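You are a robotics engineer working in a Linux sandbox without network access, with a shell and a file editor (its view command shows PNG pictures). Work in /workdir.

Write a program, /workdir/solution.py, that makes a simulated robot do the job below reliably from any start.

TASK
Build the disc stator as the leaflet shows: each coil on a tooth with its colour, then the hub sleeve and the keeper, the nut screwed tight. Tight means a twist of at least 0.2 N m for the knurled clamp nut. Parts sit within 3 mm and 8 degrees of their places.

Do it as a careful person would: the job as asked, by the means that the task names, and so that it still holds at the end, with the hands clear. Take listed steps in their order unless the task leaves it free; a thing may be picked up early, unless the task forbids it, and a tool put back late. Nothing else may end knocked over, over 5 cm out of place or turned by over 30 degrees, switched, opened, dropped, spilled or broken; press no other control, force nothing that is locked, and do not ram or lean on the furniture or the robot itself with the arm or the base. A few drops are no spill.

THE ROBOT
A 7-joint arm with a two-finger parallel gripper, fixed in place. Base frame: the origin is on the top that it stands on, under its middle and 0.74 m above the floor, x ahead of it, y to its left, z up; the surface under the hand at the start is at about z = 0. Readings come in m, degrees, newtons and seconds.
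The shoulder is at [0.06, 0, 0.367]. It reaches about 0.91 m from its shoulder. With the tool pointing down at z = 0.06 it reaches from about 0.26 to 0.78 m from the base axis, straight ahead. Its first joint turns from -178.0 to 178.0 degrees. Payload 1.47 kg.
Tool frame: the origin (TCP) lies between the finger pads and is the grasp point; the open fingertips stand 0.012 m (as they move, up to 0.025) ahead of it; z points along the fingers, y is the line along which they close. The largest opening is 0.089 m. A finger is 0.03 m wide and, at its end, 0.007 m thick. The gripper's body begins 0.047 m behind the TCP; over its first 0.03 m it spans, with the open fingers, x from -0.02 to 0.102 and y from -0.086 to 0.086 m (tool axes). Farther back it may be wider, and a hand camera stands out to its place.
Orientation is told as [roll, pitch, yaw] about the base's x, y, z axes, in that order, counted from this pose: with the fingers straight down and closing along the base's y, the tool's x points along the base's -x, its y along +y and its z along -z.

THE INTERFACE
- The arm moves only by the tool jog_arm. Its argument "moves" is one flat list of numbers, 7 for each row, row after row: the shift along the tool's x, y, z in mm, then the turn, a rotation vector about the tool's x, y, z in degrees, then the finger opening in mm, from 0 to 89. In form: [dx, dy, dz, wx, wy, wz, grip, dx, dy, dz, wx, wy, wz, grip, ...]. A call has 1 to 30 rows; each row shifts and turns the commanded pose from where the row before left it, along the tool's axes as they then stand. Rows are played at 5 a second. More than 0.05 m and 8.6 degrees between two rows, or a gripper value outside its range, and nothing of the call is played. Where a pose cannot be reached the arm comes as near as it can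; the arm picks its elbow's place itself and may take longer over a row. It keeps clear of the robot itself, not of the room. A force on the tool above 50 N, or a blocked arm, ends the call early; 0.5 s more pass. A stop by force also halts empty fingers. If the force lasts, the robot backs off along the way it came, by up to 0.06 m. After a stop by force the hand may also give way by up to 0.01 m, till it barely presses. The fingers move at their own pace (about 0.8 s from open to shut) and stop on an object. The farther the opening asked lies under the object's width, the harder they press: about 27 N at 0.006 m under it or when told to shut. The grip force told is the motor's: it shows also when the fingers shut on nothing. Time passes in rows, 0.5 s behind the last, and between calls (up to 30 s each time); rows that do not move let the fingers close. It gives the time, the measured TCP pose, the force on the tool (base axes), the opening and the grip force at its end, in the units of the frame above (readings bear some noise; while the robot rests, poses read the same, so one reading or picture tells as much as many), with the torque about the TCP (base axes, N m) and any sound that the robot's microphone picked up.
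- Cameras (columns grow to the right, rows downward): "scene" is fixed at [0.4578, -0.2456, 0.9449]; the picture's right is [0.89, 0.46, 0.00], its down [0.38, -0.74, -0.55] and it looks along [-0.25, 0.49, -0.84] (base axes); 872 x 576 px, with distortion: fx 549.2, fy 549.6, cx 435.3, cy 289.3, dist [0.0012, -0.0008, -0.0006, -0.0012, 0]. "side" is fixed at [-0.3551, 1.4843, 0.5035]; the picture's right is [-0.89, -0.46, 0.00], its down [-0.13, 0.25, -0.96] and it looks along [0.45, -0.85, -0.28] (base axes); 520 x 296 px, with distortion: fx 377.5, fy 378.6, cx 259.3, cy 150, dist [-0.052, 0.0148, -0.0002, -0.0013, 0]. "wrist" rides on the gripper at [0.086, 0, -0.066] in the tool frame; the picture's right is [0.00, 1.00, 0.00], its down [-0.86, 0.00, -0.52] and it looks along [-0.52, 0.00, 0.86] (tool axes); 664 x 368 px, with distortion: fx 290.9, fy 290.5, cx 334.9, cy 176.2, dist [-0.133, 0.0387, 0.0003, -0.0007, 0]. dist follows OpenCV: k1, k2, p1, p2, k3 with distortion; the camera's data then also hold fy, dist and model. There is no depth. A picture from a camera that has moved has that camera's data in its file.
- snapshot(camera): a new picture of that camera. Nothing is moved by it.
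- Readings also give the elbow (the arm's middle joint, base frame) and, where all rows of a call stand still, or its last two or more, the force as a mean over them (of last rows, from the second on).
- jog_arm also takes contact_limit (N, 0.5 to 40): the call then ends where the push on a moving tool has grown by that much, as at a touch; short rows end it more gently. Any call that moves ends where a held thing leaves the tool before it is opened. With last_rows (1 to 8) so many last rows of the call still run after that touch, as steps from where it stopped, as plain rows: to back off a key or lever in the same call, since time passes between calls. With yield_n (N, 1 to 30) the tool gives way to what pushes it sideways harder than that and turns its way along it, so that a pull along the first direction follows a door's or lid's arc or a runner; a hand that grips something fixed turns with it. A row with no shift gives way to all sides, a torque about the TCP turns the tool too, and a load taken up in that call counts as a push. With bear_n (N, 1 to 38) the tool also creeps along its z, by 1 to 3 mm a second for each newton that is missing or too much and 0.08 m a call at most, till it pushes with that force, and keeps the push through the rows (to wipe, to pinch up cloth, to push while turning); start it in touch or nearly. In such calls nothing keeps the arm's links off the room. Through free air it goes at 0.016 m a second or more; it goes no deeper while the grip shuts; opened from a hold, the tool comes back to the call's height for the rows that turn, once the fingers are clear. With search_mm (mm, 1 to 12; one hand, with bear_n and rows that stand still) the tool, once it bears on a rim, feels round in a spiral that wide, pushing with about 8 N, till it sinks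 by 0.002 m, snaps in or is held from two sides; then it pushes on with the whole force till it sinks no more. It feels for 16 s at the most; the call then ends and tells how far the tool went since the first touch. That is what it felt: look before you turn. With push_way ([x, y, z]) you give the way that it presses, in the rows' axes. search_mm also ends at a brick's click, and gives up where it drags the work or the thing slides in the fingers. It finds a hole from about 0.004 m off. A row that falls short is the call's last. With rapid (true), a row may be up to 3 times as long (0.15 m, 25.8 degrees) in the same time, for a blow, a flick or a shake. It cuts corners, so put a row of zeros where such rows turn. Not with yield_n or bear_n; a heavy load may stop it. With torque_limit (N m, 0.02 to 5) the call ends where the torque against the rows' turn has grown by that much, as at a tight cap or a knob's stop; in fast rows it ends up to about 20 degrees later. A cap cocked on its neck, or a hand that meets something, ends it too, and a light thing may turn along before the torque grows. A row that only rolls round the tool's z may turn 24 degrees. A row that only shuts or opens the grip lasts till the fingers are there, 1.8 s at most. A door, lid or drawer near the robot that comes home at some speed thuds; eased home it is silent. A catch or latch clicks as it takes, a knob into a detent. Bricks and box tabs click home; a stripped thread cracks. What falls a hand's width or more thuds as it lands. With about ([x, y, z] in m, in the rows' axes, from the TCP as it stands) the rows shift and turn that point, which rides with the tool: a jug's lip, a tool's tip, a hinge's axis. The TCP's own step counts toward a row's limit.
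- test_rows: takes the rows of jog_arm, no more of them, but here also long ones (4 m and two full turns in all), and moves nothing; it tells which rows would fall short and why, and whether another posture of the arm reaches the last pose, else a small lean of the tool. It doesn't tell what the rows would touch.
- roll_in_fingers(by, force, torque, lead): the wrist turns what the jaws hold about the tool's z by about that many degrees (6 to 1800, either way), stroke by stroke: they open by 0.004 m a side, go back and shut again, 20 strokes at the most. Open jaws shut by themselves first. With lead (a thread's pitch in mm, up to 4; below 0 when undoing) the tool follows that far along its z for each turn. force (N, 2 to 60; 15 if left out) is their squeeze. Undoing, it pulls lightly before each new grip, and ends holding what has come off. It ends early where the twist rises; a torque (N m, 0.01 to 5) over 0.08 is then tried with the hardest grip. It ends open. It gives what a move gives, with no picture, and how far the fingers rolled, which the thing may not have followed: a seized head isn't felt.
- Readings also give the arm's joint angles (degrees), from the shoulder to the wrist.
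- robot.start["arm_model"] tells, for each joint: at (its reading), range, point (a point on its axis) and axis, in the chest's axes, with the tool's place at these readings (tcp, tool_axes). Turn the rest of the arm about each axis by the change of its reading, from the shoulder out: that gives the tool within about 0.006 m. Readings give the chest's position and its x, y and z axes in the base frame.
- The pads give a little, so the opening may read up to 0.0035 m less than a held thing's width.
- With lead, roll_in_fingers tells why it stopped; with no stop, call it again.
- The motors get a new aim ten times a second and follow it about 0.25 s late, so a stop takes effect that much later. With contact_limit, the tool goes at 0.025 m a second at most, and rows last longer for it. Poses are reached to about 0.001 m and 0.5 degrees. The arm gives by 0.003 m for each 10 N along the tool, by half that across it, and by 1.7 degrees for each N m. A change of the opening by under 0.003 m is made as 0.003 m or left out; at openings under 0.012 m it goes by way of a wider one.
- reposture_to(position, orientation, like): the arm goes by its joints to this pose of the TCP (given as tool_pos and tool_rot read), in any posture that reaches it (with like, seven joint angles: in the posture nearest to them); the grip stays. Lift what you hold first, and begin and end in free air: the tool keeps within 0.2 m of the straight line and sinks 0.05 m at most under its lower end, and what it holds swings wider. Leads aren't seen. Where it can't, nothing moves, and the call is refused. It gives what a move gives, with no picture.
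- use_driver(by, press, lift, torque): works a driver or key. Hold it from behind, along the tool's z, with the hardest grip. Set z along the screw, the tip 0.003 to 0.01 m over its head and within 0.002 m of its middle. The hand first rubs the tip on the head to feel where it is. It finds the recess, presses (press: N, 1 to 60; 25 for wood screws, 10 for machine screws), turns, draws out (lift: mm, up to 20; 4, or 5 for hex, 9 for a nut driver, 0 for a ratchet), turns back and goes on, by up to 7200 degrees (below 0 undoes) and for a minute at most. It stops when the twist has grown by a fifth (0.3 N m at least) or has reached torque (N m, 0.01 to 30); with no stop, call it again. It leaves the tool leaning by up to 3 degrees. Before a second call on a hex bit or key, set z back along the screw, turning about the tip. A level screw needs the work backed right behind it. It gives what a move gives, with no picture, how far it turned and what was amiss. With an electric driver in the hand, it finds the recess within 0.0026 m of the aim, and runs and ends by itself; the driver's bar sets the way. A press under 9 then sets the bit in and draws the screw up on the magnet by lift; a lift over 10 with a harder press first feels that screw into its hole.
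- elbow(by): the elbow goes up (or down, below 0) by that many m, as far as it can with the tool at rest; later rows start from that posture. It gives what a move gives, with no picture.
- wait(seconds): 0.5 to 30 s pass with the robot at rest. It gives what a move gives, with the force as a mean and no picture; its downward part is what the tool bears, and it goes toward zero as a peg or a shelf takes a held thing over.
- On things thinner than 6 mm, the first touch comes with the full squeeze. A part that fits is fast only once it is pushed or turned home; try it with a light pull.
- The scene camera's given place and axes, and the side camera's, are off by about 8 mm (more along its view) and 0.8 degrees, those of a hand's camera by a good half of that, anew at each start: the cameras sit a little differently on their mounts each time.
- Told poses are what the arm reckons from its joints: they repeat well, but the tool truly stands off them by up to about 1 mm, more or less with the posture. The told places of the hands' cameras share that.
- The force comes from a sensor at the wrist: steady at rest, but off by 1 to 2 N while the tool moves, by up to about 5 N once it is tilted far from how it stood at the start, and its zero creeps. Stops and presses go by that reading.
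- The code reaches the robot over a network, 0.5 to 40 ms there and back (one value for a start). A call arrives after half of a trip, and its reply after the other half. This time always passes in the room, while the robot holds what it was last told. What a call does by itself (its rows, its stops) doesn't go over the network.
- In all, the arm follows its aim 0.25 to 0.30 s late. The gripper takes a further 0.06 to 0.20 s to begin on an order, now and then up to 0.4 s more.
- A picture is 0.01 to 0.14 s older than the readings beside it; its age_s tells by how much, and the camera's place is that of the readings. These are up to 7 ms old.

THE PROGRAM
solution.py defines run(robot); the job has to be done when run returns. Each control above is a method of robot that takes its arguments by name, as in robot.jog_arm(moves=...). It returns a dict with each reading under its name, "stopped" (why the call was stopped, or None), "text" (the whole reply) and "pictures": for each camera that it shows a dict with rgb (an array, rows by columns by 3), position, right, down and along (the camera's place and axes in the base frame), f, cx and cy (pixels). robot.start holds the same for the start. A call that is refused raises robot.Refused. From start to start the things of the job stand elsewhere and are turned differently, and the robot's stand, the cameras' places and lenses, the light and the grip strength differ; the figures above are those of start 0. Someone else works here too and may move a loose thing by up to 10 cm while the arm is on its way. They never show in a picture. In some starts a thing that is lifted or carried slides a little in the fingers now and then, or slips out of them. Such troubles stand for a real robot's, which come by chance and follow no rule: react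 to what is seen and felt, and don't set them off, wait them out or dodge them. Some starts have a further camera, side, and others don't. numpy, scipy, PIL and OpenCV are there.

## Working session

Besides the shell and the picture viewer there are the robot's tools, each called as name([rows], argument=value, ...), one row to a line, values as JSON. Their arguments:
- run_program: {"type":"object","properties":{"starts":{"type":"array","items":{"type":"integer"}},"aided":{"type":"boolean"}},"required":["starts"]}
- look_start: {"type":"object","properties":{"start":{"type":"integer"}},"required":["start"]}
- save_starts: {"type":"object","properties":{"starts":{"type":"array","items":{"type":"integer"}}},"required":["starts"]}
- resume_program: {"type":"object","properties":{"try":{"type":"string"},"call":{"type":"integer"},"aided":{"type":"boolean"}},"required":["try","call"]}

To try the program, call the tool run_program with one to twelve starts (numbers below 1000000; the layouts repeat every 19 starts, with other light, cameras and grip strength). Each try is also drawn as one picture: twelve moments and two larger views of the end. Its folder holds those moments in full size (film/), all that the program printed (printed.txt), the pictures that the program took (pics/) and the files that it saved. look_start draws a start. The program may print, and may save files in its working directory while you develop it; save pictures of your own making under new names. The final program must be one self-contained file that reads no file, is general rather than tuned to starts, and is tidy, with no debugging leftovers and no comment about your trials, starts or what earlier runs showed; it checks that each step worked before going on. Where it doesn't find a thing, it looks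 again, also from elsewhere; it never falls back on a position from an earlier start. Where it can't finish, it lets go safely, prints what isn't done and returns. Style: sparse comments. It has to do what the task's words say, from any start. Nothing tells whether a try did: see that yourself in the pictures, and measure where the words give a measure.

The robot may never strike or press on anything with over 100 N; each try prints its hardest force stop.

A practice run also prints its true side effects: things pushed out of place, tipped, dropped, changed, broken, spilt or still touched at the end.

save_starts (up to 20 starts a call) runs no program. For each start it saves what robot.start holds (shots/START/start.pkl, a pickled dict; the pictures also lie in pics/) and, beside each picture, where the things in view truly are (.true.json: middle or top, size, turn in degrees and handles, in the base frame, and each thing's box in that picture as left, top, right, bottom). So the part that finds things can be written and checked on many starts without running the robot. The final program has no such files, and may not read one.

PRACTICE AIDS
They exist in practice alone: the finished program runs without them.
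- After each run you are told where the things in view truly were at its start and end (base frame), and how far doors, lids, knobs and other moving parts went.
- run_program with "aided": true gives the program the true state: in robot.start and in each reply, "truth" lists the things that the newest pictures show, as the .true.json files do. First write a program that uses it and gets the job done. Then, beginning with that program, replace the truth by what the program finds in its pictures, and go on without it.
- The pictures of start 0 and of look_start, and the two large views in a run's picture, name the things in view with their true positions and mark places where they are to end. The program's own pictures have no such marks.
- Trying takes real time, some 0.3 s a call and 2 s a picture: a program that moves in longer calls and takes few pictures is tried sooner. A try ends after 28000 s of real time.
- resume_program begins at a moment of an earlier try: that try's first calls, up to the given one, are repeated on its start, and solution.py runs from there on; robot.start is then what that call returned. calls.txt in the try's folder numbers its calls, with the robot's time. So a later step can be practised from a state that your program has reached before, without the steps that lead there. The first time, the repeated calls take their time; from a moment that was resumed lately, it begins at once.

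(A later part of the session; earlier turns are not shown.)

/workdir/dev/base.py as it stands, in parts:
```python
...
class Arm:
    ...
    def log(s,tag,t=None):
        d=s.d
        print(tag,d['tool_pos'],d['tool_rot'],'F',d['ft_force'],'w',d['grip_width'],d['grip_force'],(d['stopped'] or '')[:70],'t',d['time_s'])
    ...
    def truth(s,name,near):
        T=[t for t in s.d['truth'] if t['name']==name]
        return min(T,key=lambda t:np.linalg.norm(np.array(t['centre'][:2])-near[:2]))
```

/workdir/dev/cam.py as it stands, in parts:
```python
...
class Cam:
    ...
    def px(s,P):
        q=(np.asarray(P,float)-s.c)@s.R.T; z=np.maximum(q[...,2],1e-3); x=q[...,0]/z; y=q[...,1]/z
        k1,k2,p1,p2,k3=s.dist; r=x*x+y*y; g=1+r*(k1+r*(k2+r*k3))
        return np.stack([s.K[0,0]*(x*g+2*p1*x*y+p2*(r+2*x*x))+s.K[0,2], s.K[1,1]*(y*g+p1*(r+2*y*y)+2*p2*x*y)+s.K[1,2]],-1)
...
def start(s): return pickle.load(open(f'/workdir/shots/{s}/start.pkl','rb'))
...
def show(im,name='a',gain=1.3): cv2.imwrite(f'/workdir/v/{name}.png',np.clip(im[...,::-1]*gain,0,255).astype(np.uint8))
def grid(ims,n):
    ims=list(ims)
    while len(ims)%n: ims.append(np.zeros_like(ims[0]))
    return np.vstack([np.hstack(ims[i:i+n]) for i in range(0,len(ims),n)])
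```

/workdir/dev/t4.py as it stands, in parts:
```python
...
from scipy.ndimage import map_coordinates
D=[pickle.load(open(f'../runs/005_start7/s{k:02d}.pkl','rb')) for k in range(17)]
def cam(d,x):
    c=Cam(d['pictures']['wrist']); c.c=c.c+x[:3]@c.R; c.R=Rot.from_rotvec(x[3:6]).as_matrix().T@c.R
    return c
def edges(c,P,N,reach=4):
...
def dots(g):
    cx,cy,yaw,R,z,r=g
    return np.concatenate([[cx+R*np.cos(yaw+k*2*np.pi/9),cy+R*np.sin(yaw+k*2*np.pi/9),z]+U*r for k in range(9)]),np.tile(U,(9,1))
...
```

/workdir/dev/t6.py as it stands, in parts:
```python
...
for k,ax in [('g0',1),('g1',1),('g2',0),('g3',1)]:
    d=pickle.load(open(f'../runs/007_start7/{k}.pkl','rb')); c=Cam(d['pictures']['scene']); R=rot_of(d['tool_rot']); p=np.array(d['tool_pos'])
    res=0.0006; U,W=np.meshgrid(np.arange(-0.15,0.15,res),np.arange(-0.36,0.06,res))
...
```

View /workdir/v/a.png

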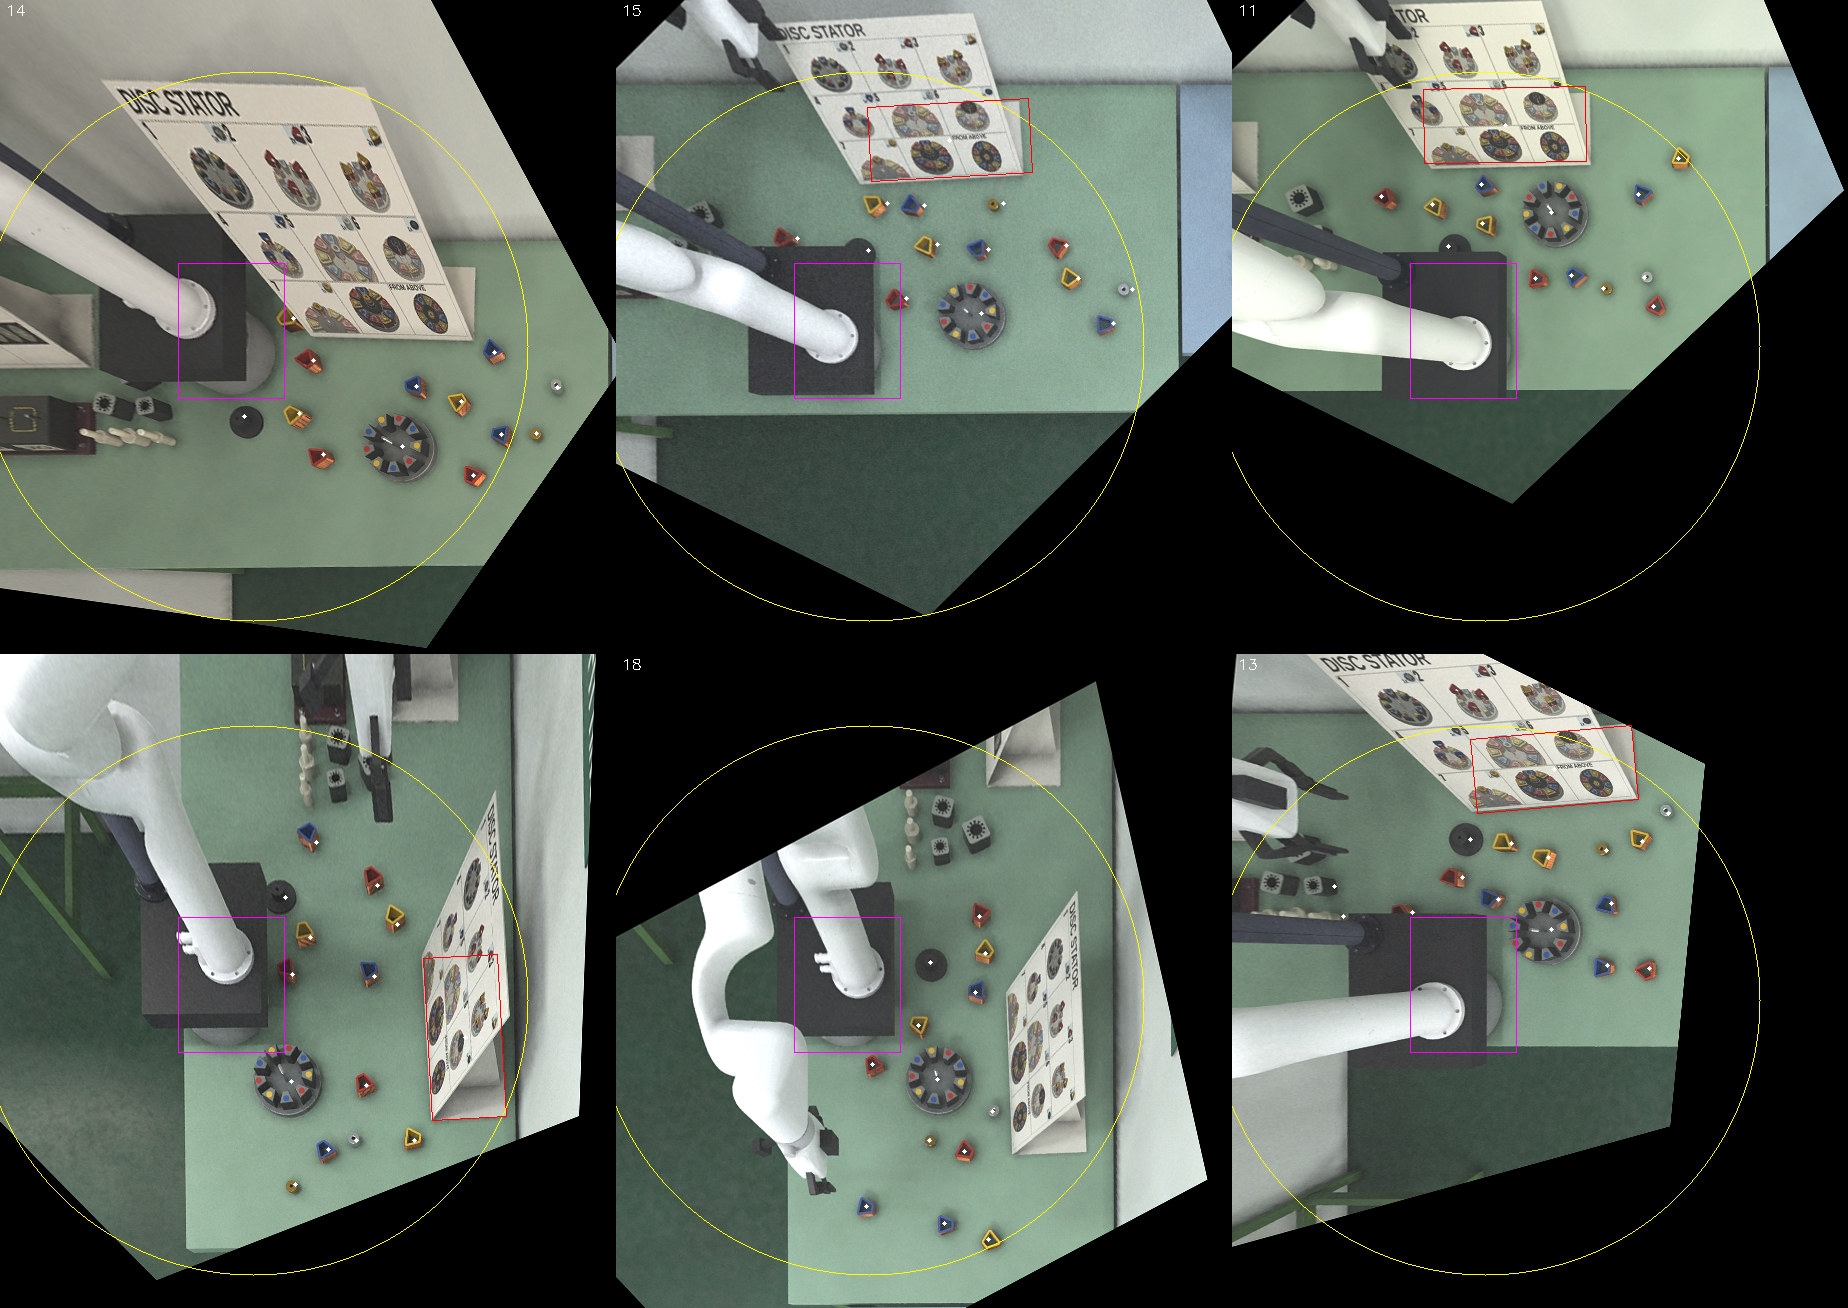

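save_starts(starts=[19,20,21,22,23,24,25,26,27,28,29,30,31,32,33,34,35,36,37])

```text
shots/19: start.pkl, pics/000_scene.true.json, pics/000_wrist.true.json, pics/000_side.true.json
shots/20: start.pkl, pics/000_scene.true.json, pics/000_wrist.true.json, pics/000_side.true.json
shots/21: start.pkl, pics/000_scene.true.json, pics/000_wrist.true.json, pics/000_side.true.json
shots/22: start.pkl, pics/000_scene.true.json, pics/000_wrist.true.json, pics/000_side.true.json
shots/23: start.pkl, pics/000_scene.true.json, pics/000_wrist.true.json, pics/000_side.true.json
shots/24: start.pkl, pics/000_scene.true.json, pics/000_wrist.true.json, pics/000_side.true.json
shots/25: start.pkl, pics/000_scene.true.json, pics/000_wrist.true.json, pics/000_side.true.json
shots/26: start.pkl, pics/000_scene.true.json, pics/000_wrist.true.json, pics/000_side.true.json
shots/27: start.pkl, pics/000_scene.true.json, pics/000_wrist.true.json, pics/000_side.true.json
shots/28: start.pkl, pics/000_scene.true.json, pics/000_wrist.true.json, pics/000_side.true.json
shots/29: start.pkl, pics/000_scene.true.json, pics/000_wrist.true.json, pics/000_side.true.json
shots/30: start.pkl, pics/000_scene.true.json, pics/000_wrist.true.json, pics/000_side.true.json
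shots/31: start.pkl, pics/000_scene.true.json, pics/000_wrist.true.json, pics/000_side.true.json
shots/32: start.pkl, pics/000_scene.true.json, pics/000_wrist.true.json, pics/000_side.true.json
shots/33: start.pkl, pics/000_scene.true.json, pics/000_wrist.true.json, pics/000_side.true.json
shots/34: start.pkl, pics/000_scene.true.json, pics/000_wrist.true.json, pics/000_side.true.json
shots/35: start.pkl, pics/000_scene.true.json, pics/000_wrist.true.json, pics/000_side.true.json
shots/36: start.pkl, pics/000_scene.true.json, pics/000_wrist.true.json, pics/000_side.true.json
shots/37: start.pkl, pics/000_scene.true.json, pics/000_wrist.true.json, pics/000_side.true.json
```

```bash
cd /workdir/dev; cat > t8.py <<'E'
exec(open('t4.py').read().split('# blobs')[0].replace("D=[pickle","D=[]#"))
L=lambda k:pickle.load(open(f'../runs/006_start0/{k}.pkl','rb'))
D=[L('cal%d'%k) for k in range(5)]
x=np.r_[np.zeros(6),0.246,0.348,np.radians(-87-90),0.0634,0.0358,0.0075]
for it,reach in enumerate([12,10,8,6,4,3,3]):
    P,N=dots(x[6:]); E=[edges(cam(d,x),P,N,reach) for d in D]
    def res(y):
        y=np.r_[y[:10],0.0358,y[10]]; P,N=dots(y[6:]); return np.concatenate([((cam(d,y).px(P)-e)*m).sum(1)[ok] for d,(e,m,ok) in zip(D,E)])
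    r=least_squares(res,np.r_[x[:10],x[11]],x_scale=1e-3,loss='cauchy',f_scale=reach/6); x=np.r_[r.x[:10],0.0358,r.x[10]]
print(np.round(x*1000,2),np.degrees(x[8]),np.median(abs(r.fun))); np.save('cal0.npy',x)
def local(c,pose,z,h,res):
    X,Y=np.meshgrid(np.arange(-h,h,res),np.arange(h,-h,-res))
    uv=c.px(np.stack([X,Y,0*X],-1)+[pose[0],pose[1],z]).astype(np.float32); im=cv2.remap(c.rgb,uv[...,0],uv[...,1],cv2.INTER_CUBIC)
    for a in np.arange(-h,h,0.005):
        for b in np.arange(-h,h,0.005): cv2.circle(im,(int(round((a+h)/res)),int(round((b+h)/res))),1,(255,255,255) if abs(a)+abs(b)>1e-4 else (0,255,0),-1)
    return im[:600,:600]
ims=[local(cam(L('sle_shut'),x),L('sle_shut')['tool_pos'],0.02,0.03,0.0001),local(cam(L('nut_shut'),x),L('nut_shut')['tool_pos'],0.016,0.03,0.0001),np.clip(local(cam(L('kee_pre'),x),(0.383,0.561),0.018,0.03,0.0001)*1.8,0,255),
 np.clip(local(cam(L('kee_pre'),x),(0.383,0.561),0.003,0.05,0.0001/0.6)*1.8,0,255), local(cam(L('sle_done'),x),x[6:8],0.058,0.03,0.0001), cv2.resize(L('nut_done')['pictures']['wrist']['rgb'][110:180,215:285],(600,600),interpolation=cv2.INTER_CUBIC)]
show(grid(ims,3))
for s in (7,13):
    c=Cam(start(s)['pictures']['scene']); l=[t for t in truth(s) if t['name']=='leaflet']; 
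    l=l[0] if l else dict(centre=[0.586,0.48],yaw=-90)
    R=Rot.from_euler('z',l['yaw'],degrees=True).as_matrix()
    for y in (0.06,0.08,0.0965): print(s,y,np.round(c.px(np.array([[-.21,-.0965,0],[.21,-.0965,0],[-.21,y,.265],[.21,y,.265]])@R.T+[*l['centre'][:2],0])).tolist())
E
python3 t8.py; grep -A14 '^13 ' ../v/summ.txt | grep red
```

```text
[ 2.12000e+00 -2.43000e+00 -1.83000e+00 -5.66000e+00  4.18000e+00
  8.70000e+00  2.46870e+02  3.47920e+02 -3.08767e+03  5.79200e+01
  3.58000e+01  1.17600e+01] -176.91018390513332 0.9678749039606609
7 0.06 [[206.0, 364.0], [405.0, 209.0], [72.0, 168.0], [321.0, 33.0]]
7 0.08 [[206.0, 364.0], [405.0, 209.0], [63.0, 161.0], [312.0, 29.0]]
7 0.0965 [[206.0, 364.0], [405.0, 209.0], [56.0, 156.0], [304.0, 25.0]]
13 0.06 [[617.0, 211.0], [732.0, 442.0], [764.0, 52.0], [962.0, 283.0]]
13 0.08 [[617.0, 211.0], [732.0, 442.0], [778.0, 50.0], [981.0, 280.0]]
13 0.0965 [[617.0, 211.0], [732.0, 442.0], [790.0, 49.0], [995.0, 278.0]]
     red coil [-0.131, 0.229, 0.01] [0.042, 0.048, 0.02] -74.0 0 r=0.26 az=120 ['sc', 'wr', 'si']
     red coil [0.485, 0.082, 0.01] [0.042, 0.048, 0.02] 117.0 0 r=0.49 az=10 ['sc', 'wr', 'si']
     red coil [-0.002, 0.319, 0.01] [0.042, 0.048, 0.02] -111.0 0 r=0.32 az=90 ['sc', 'wr', 'si']
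```

View /workdir/v/a.png

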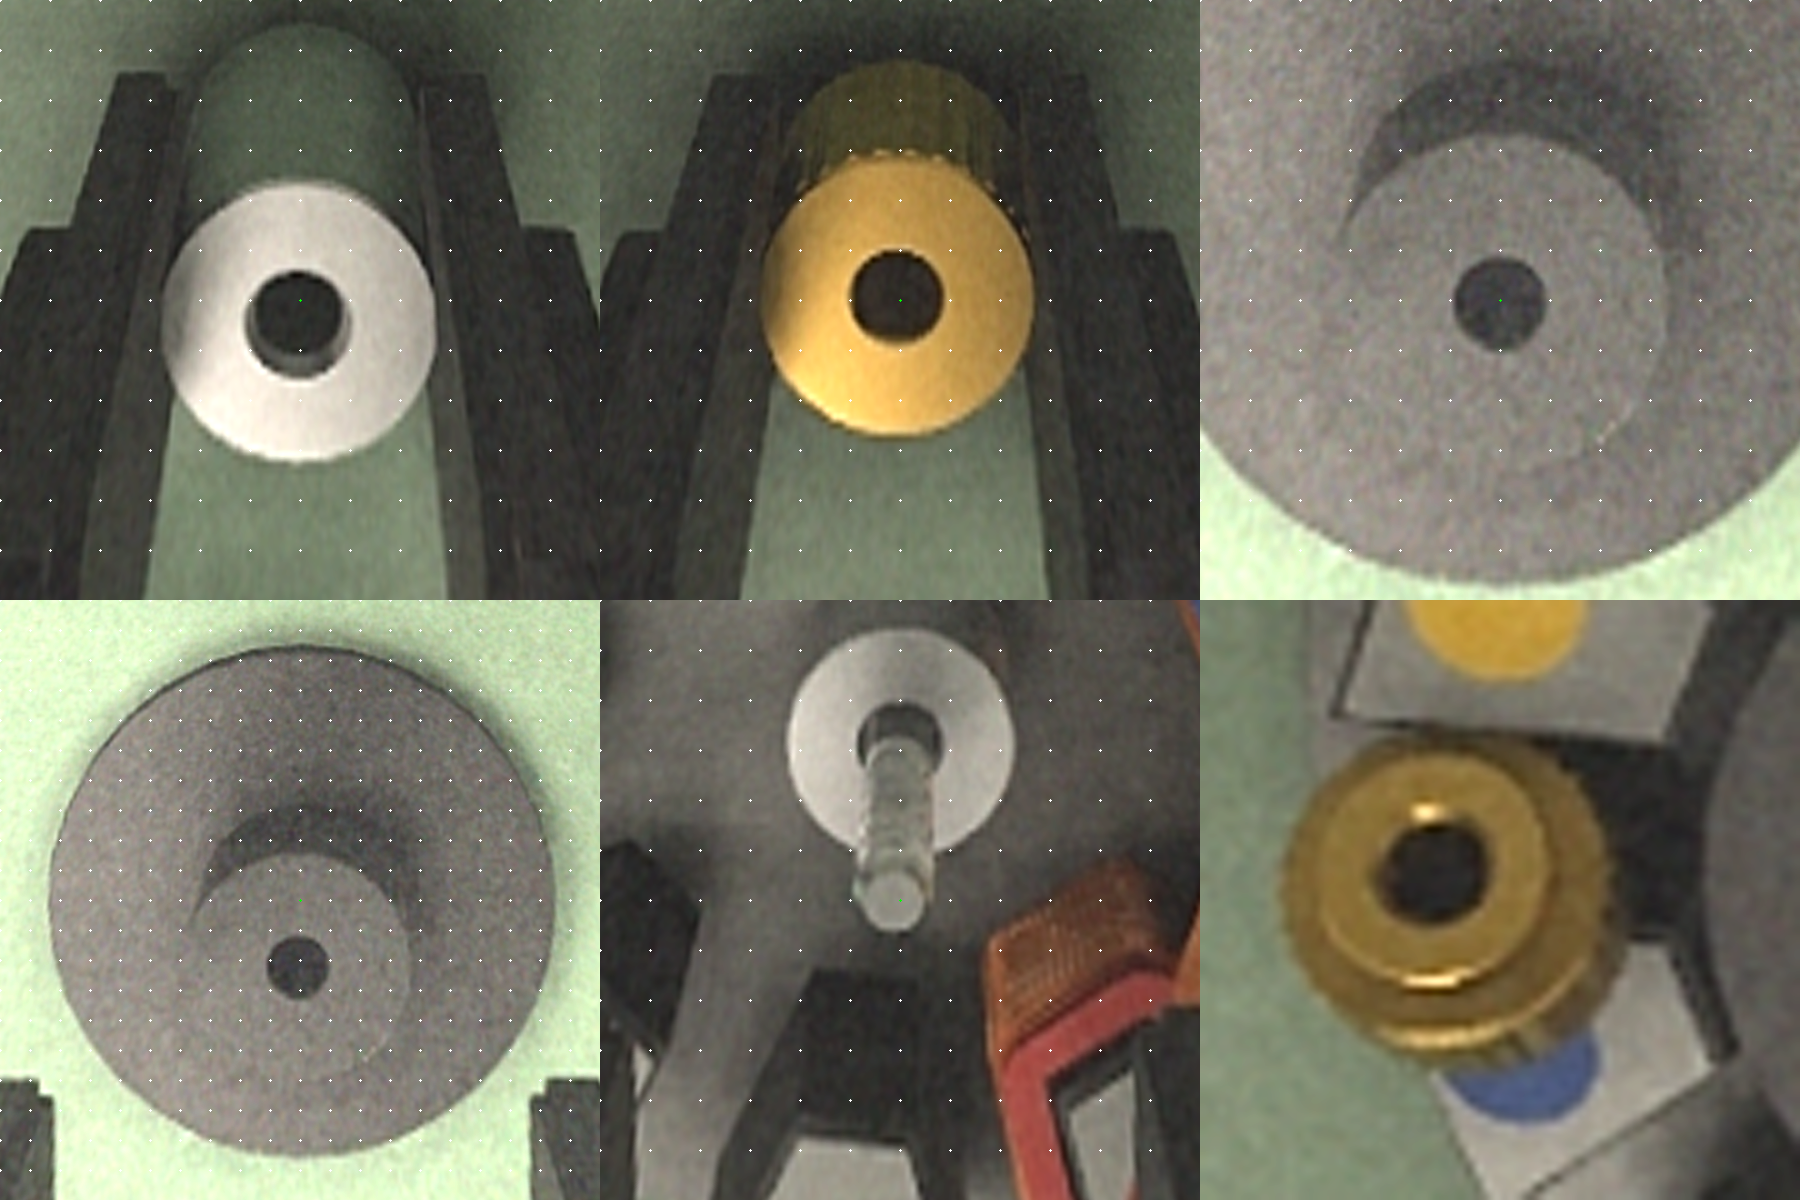

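```bash
cd /workdir/dev; cat > t9.py <<'E'
from cam import *
from scipy.optimize import least_squares
from scipy.spatial.transform import Rotation as Rot
from scipy.ndimage import map_coordinates
import collections
S=collections.defaultdict(list); TB=[]
def adj(p,x):
    c=Cam(p); c.c=c.c+x[:3]@c.R; c.R=Rot.from_rotvec(x[3:6]).as_matrix().T@c.R; return c
th=np.linspace(0,2*np.pi,24,endpoint=False); U=np.c_[np.cos(th),np.sin(th),0*th]
V=np.array([[-17,-9.3],[17,-21.5],[17,21.5],[-17,9.3]])/1000
RIM=np.array([np.r_[V[i]+(V[(i+1)%4]-V[i])*s,0] for i in range(4) for s in np.linspace(.15,.85,6)])
for s in range(38):
    d=start(s)
    for cn in ('wrist','scene'):
        p=d['pictures'][cn]; h,w=p['rgb'].shape[:2]
        T=[t for t in json.load(open(f'/workdir/shots/{s}/pics/000_{cn}.true.json'))['things'] if t['name'].split()[-1] in('coil','sleeve','keeper','nut') and t['box'][0]>1 and t['box'][1]>1 and t['box'][2]<w-2 and t['box'][3]<h-2]
        if len(T)<3: continue
        P=np.array([t['centre'] for t in T]); B=np.array([t['box'] for t in T]); uv=(B[:,:2]+B[:,2:])/2
        r=least_squares(lambda x:np.r_[(adj(p,x).px(P)-uv).ravel(),x/0.01],np.zeros(6),loss='cauchy',f_scale=1.5,x_scale=.01); c=adj(p,r.x)
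        if cn=='scene': print(s,np.round(r.x[:3]*1000),np.round(np.degrees(r.x[3:]),1),end=' | ')
        def samp(Q):
            q=c.px(Q); return np.stack([map_coordinates(c.rgb[...,k].astype(float),[q[:,1],q[:,0]],order=1) for k in range(3)],-1)
        tb=np.median(np.concatenate([samp(U*0.05+[*t['centre'][:2],0]) for t in T]),0); TB.append((cn,tb))
        for t,e in zip(T,np.linalg.norm(c.px(P)-uv,axis=1)):
            if e>2.5: continue
            n=t['name']; top=t['foot_top_z'][1]
            Q=RIM@Rot.from_euler('z',t['yaw'],degrees=True).as_matrix().T if n.endswith('coil') else U*(0.03 if 'keeper' in n else 0.009)
            v=np.median(samp(Q+[*t['centre'][:2],top if 'keeper' not in n else 0.003]),0); loc=np.median(samp(U*0.055+[*t['centre'][:2],0]),0)
            l=np.log(v+4)-np.log(tb+4); S[cn,n].append([l[0]-l[1],l[2]-l[1],np.log((v.max()+4)/(loc.max()+4))])
            l=np.log(loc+4)-np.log(tb+4); S[cn,'table'].append([l[0]-l[1],l[2]-l[1],l[1]])
print()
np.set_printoptions(precision=2,suppress=True,linewidth=200)
for k in sorted(S): a=np.array(S[k]); print(k,len(a),*[np.percentile(a[:,i],[1,10,50,90,99]) for i in range(3)])
for cn in ('wrist','scene'):
    a=np.log(np.array([t for c,t in TB if c==cn])+4); print(cn,np.percentile(a[:,0]-a[:,1],[0,10,50,90,100]),np.percentile(a[:,2]-a[:,1],[0,10,50,90,100]),np.exp(np.percentile(a[:,1],[0,50,100])))
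E
python3 t9.py; python3 - <<'E'
from cam import *
ims=[cv2.resize(start(s)['pictures']['wrist']['rgb'],(498,276),interpolation=cv2.INTER_AREA) for s in range(14,38)]
show(grid(ims,4),gain=1)
E
```

```text
0 [-8.  4. -5.] [-0.1 -0.3  0. ] | Traceback (most recent call last):
  File "/workdir/dev/t9.py", line 16, in <module>
    T=[t for t in json.load(open(f'/workdir/shots/{s}/pics/000_{cn}.true.json'))['things'] if t['name'].split()[-1] in('coil','sleeve','keeper','nut') and t['box'][0]>1 and t['box'][1]>1 and t['box'][2]<w-2 and t['box'][3]<h-2]
                                                                                                                                                           ~^^^^^^^
KeyError: 'box'
```

View /workdir/v/a.png

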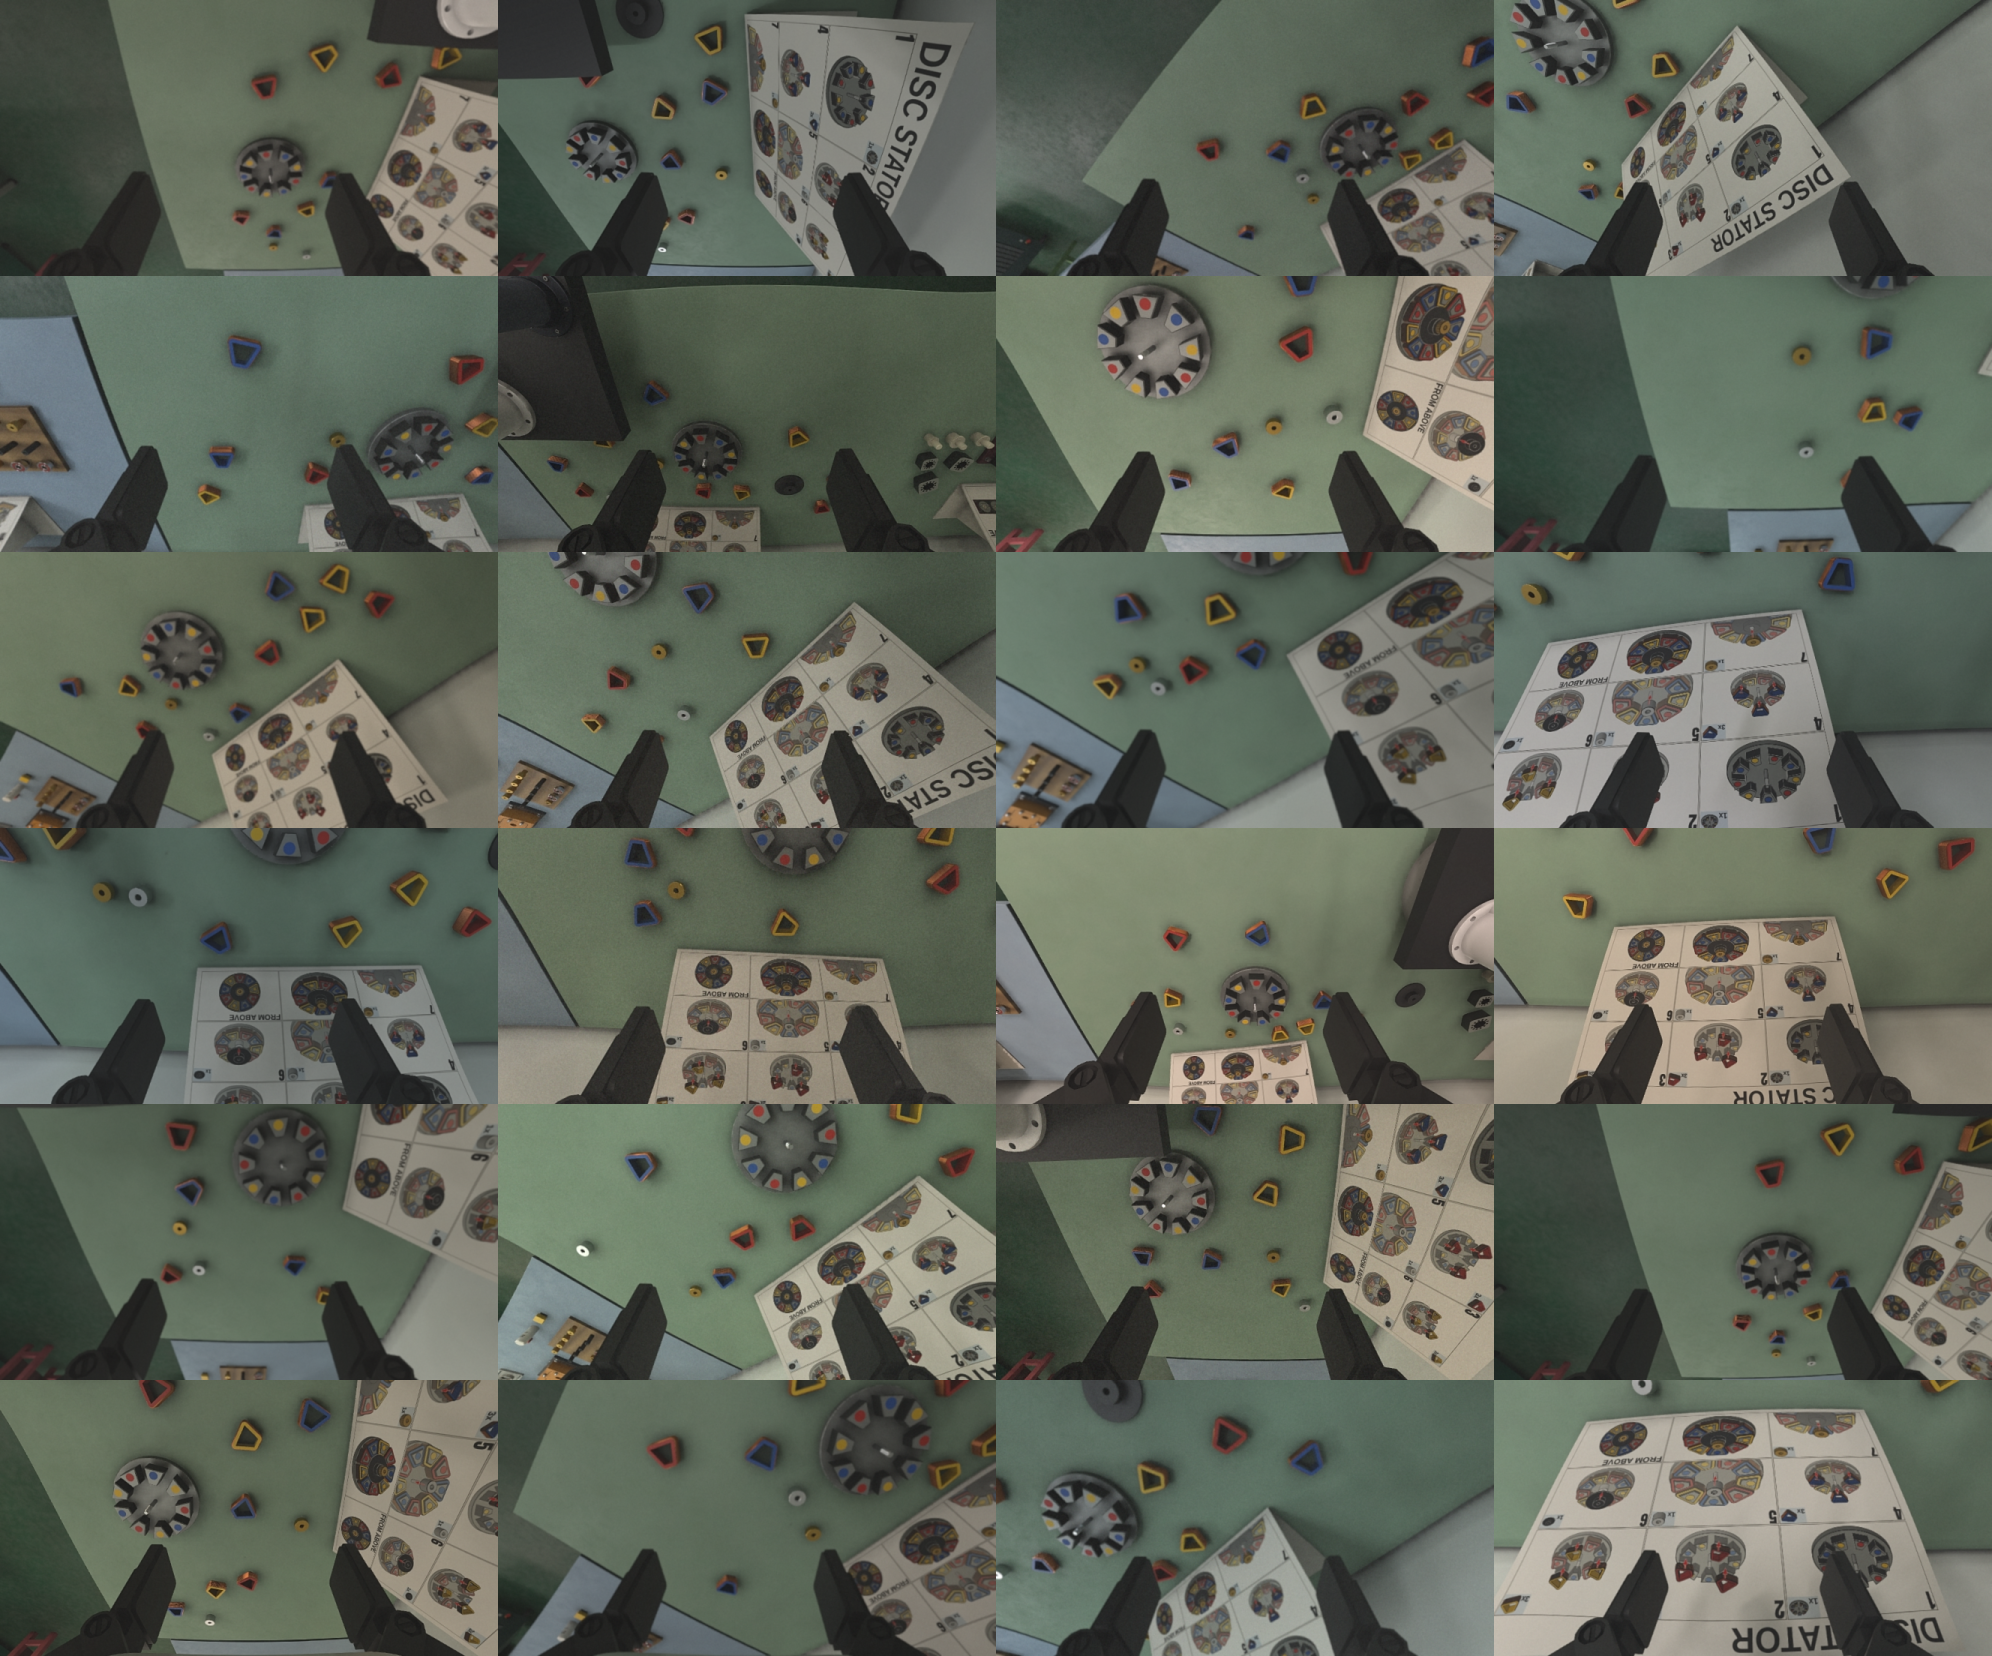

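```bash
cd /workdir/dev; sed -i "s/if t\['name'\].split()\[-1\] in/if 'box' in t and t['name'].split()[-1] in/; s/if cn=='scene': print/if 0: print/" t9.py; python3 t9.py; python3 - <<'E'
from cam import *
for s in range(19):
    a=truth(s);b=truth(s+19); print(s,a[0]['centre'],b[0]['centre'],a[0]['yaw'],b[0]['yaw'],a[1]['centre'],b[1]['centre'],start(s+19)['tool_pos'],start(s+19)['joint angles'],list(start(s+19)['pictures']))
E
```

```text
('scene', 'blue coil') 88 [-0.17 -0.11 -0.03  0.09  0.13] [0.23 0.33 0.47 0.54 0.59] [-0.46 -0.3  -0.17 -0.06 -0.02]
('scene', 'coil keeper') 14 [0.11 0.11 0.13 0.15 0.15] [0.11 0.12 0.14 0.16 0.17] [-0.8  -0.77 -0.68 -0.57 -0.56]
('scene', 'hub sleeve') 38 [0.1  0.11 0.12 0.13 0.15] [0.09 0.1  0.11 0.12 0.13] [-0.11 -0.07  0.02  0.23  0.64]
('scene', 'knurled clamp nut') 38 [0.25 0.27 0.31 0.33 0.34] [-0.47 -0.47 -0.41 -0.35 -0.29] [-0.32 -0.23 -0.12  0.18  0.71]
('scene', 'red coil') 79 [0.49 0.65 0.79 0.9  0.96] [-0.05 -0.    0.05  0.08  0.1 ] [-0.2  -0.12 -0.02  0.07  0.11]
('scene', 'table') 350 [-0.03 -0.02 -0.    0.01  0.04] [-0.02 -0.01 -0.    0.01  0.03] [-0.31 -0.14  0.02  0.13  0.19]
('scene', 'yellow coil') 93 [0.25 0.28 0.31 0.35 0.39] [-0.7  -0.63 -0.52 -0.4  -0.23] [0.04 0.17 0.25 0.34 0.4 ]
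('wrist', 'blue coil') 53 [-0.11 -0.06  0.01  0.11  0.18] [0.21 0.29 0.44 0.51 0.53] [-0.52 -0.29 -0.15 -0.08 -0.04]
('wrist', 'coil keeper') 2 [0.12 0.12 0.13 0.14 0.14] [0.14 0.14 0.14 0.15 0.15] [-0.7  -0.69 -0.68 -0.67 -0.66]
('wrist', 'hub sleeve') 24 [0.08 0.1  0.12 0.13 0.15] [0.07 0.09 0.11 0.14 0.14] [0.02 0.1  0.17 0.56 0.62]
('wrist', 'knurled clamp nut') 31 [0.21 0.25 0.3  0.33 0.34] [-0.5  -0.47 -0.42 -0.28 -0.24] [-0.11 -0.08  0.07  0.37  0.63]
('wrist', 'red coil') 36 [0.36 0.49 0.72 0.83 0.91] [0.01 0.03 0.07 0.11 0.12] [-0.36 -0.16  0.02  0.08  0.13]
('wrist', 'table') 196 [-0.02 -0.01 -0.    0.01  0.05] [-0.03 -0.01 -0.    0.01  0.06] [-0.21 -0.07  0.02  0.09  0.18]
('wrist', 'yellow coil') 50 [0.09 0.19 0.29 0.33 0.4 ] [-0.65 -0.61 -0.45 -0.3  -0.1 ] [-0.13  0.03  0.21  0.35  0.51]
wrist [-0.2  -0.18 -0.13 -0.08 -0.05] [-0.25 -0.21 -0.16 -0.12 -0.1 ] [ 79.78 109.   134.76]
scene [-0.22 -0.17 -0.15 -0.11 -0.1 ] [-0.24 -0.2  -0.17 -0.12 -0.1 ] [ 89.71 103.52 136.  ]
0 [0.246, 0.348, 0.029] [0.246, 0.348, 0.029] -87.0 -87.0 [0.39, 0.32, 0.01] [0.39, 0.32, 0.01] [-0.0278, 0.4502, 0.3364] [93.2, -2.4, 7.8, 118.0, 0.3, 64.3, -79.2] ['scene', 'wrist', 'side']
1 [0.405, 0.155, 0.029] [0.405, 0.155, 0.029] -99.0 -99.0 [0.171, 0.256, 0.01] [0.171, 0.256, 0.01] [0.4072, 0.2931, 0.2601] [34.3, 1.8, 5.9, 126.4, -0.2, 51.8, -139.7] ['scene', 'wrist', 'side']
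2 [0.3, 0.259, 0.029] [0.3, 0.259, 0.029] 11.0 11.0 [-0.118, 0.459, 0.01] [-0.118, 0.459, 0.01] [0.4546, 0.0896, 0.2803] [89.5, -30.5, -70.3, 133.2, -32.6, 62.2, -141.3] ['scene', 'wrist', 'side']
3 [0.518, -0.156, 0.029] [0.518, -0.156, 0.029] -43.0 -43.0 [0.52, 0.023, 0.01] [0.52, 0.023, 0.01] [0.4319, -0.0137, 0.3511] [77.0, -50.7, -59.2, 129.4, -41.9, 84.5, -144.9] ['scene', 'wrist', 'side']
4 [0.283, -0.075, 0.029] [0.283, -0.075, 0.029] 42.0 42.0 [0.191, 0.124, 0.01] [0.191, 0.124, 0.01] [0.3893, 0.1508, 0.3151] [73.8, -28.5, -44.1, 138.1, -21.4, 64.8, -137.1] ['scene', 'wrist', 'side']
5 [0.311, 0.007, 0.029] [0.311, 0.007, 0.029] -45.0 -45.0 [0.37, 0.148, 0.01] [0.37, 0.148, 0.01] [0.4623, -0.0078, 0.2869] [75.7, -32.5, -69.4, 132.7, -33.9, 64.4, -154.0] ['scene', 'wrist', 'side']
6 [0.242, -0.377, 0.029] [0.241, -0.377, 0.029] -95.0 -95.0 [0.353, 0.099, 0.01] [0.353, 0.099, 0.01] [0.5034, -0.1779, 0.2668] [-5.2, 5.6, -17.1, 120.9, 2.1, 53.7, 156.6] ['scene', 'wrist', 'side']
7 [0.234, 0.413, 0.029] [0.234, 0.413, 0.029] -112.0 -112.0 [0.241, 0.614, 0.01] [0.241, 0.614, 0.01] [0.3632, 0.3603, 0.2606] [43.8, 4.7, 6.3, 122.9, -0.6, 52.4, -129.6] ['scene', 'wrist', 'side']
8 [0.272, -0.298, 0.029] [0.272, -0.298, 0.029] -168.0 -168.0 [0.201, -0.153, 0.01] [0.201, -0.153, 0.01] [0.3788, -0.3691, 0.3182] [-49.0, 3.9, -0.2, 113.8, 0.0, 62.3, 130.9] ['scene', 'wrist', 'side']
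9 [0.28, -0.403, 0.029] [0.28, -0.403, 0.029] -92.0 -92.0 [0.556, -0.084, 0.01] [0.556, -0.083, 0.01] [0.0104, -0.4251, 0.3478] [-100.5, -8.7, 3.6, 122.9, 0.6, 65.7, 82.9] ['scene', 'wrist', 'side']
10 [0.159, -0.212, 0.029] [0.159, -0.212, 0.029] 166.0 166.0 [0.16, 0.067, 0.01] [0.16, 0.067, 0.01] [0.4594, -0.0612, 0.3145] [-96.5, -52.7, 69.0, 127.5, 48.6, 81.8, 131.7] ['scene', 'wrist', 'side']
11 [0.231, 0.348, 0.029] [0.231, 0.348, 0.029] 0.0 0.0 [0.188, 0.177, 0.01] [0.188, 0.177, 0.01] [0.2366, 0.2934, 0.3295] [51.5, -25.1, 6.7, 140.5, 3.2, 64.5, -123.8] ['scene', 'wrist', 'side']
12 [0.417, -0.028, 0.029] [0.417, -0.028, 0.029] -45.0 -45.0 [0.57, 0.013, 0.01] [0.57, 0.013, 0.01] [0.4546, -0.0859, 0.3106] [-100.9, -53.9, 69.4, 127.7, 49.9, 82.4, 127.2] ['scene', 'wrist', 'side']
13 [0.231, 0.184, 0.029] [0.231, 0.184, 0.029] 179.0 179.0 [-0.131, 0.229, 0.01] [-0.131, 0.229, 0.01] [0.1738, 0.3272, 0.3419] [63.7, -24.8, 6.3, 138.3, 2.9, 66.4, -111.7] ['scene', 'wrist', 'side']
14 [0.446, -0.26, 0.029] [0.446, -0.26, 0.029] 163.0 163.0 [0.241, -0.281, 0.01] [0.241, -0.281, 0.01] [0.2283, -0.3278, 0.3156] [-67.1, -18.8, 4.0, 137.8, 1.5, 60.9, 115.9] ['scene', 'wrist', 'side']
15 [0.35, 0.085, 0.029] [0.35, 0.085, 0.029] -67.0 -67.0 [0.156, 0.123, 0.01] [0.156, 0.123, 0.01] [0.2452, 0.2704, 0.3006] [48.6, -26.6, 6.5, 146.7, 3.4, 59.7, -127.3] ['scene', 'wrist', 'side']
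16 [0.453, -0.064, 0.029] [0.453, -0.064, 0.029] -45.0 -45.0 [0.35, 0.023, 0.01] [0.35, 0.023, 0.01] [0.4668, -0.2589, 0.2578] [-49.3, 7.2, 17.3, 120.5, -2.7, 52.6, 149.5] ['scene', 'wrist', 'side']
17 [0.393, -0.019, 0.029] [0.393, -0.019, 0.029] -44.0 -44.0 [0.522, 0.087, 0.01] [0.522, 0.087, 0.01] [0.2834, 0.2532, 0.2537] [41.0, -20.2, 7.5, 149.8, 3.4, 50.3, -134.2] ['scene', 'wrist', 'side']
18 [0.236, -0.207, 0.029] [0.236, -0.207, 0.029] -88.0 -88.0 [0.068, -0.167, 0.01] [0.068, -0.167, 0.01] [0.4747, -0.1498, 0.2686] [-23.3, -1.4, 3.5, 128.7, 0.1, 52.7, 160.0] ['scene', 'wrist', 'side']
```

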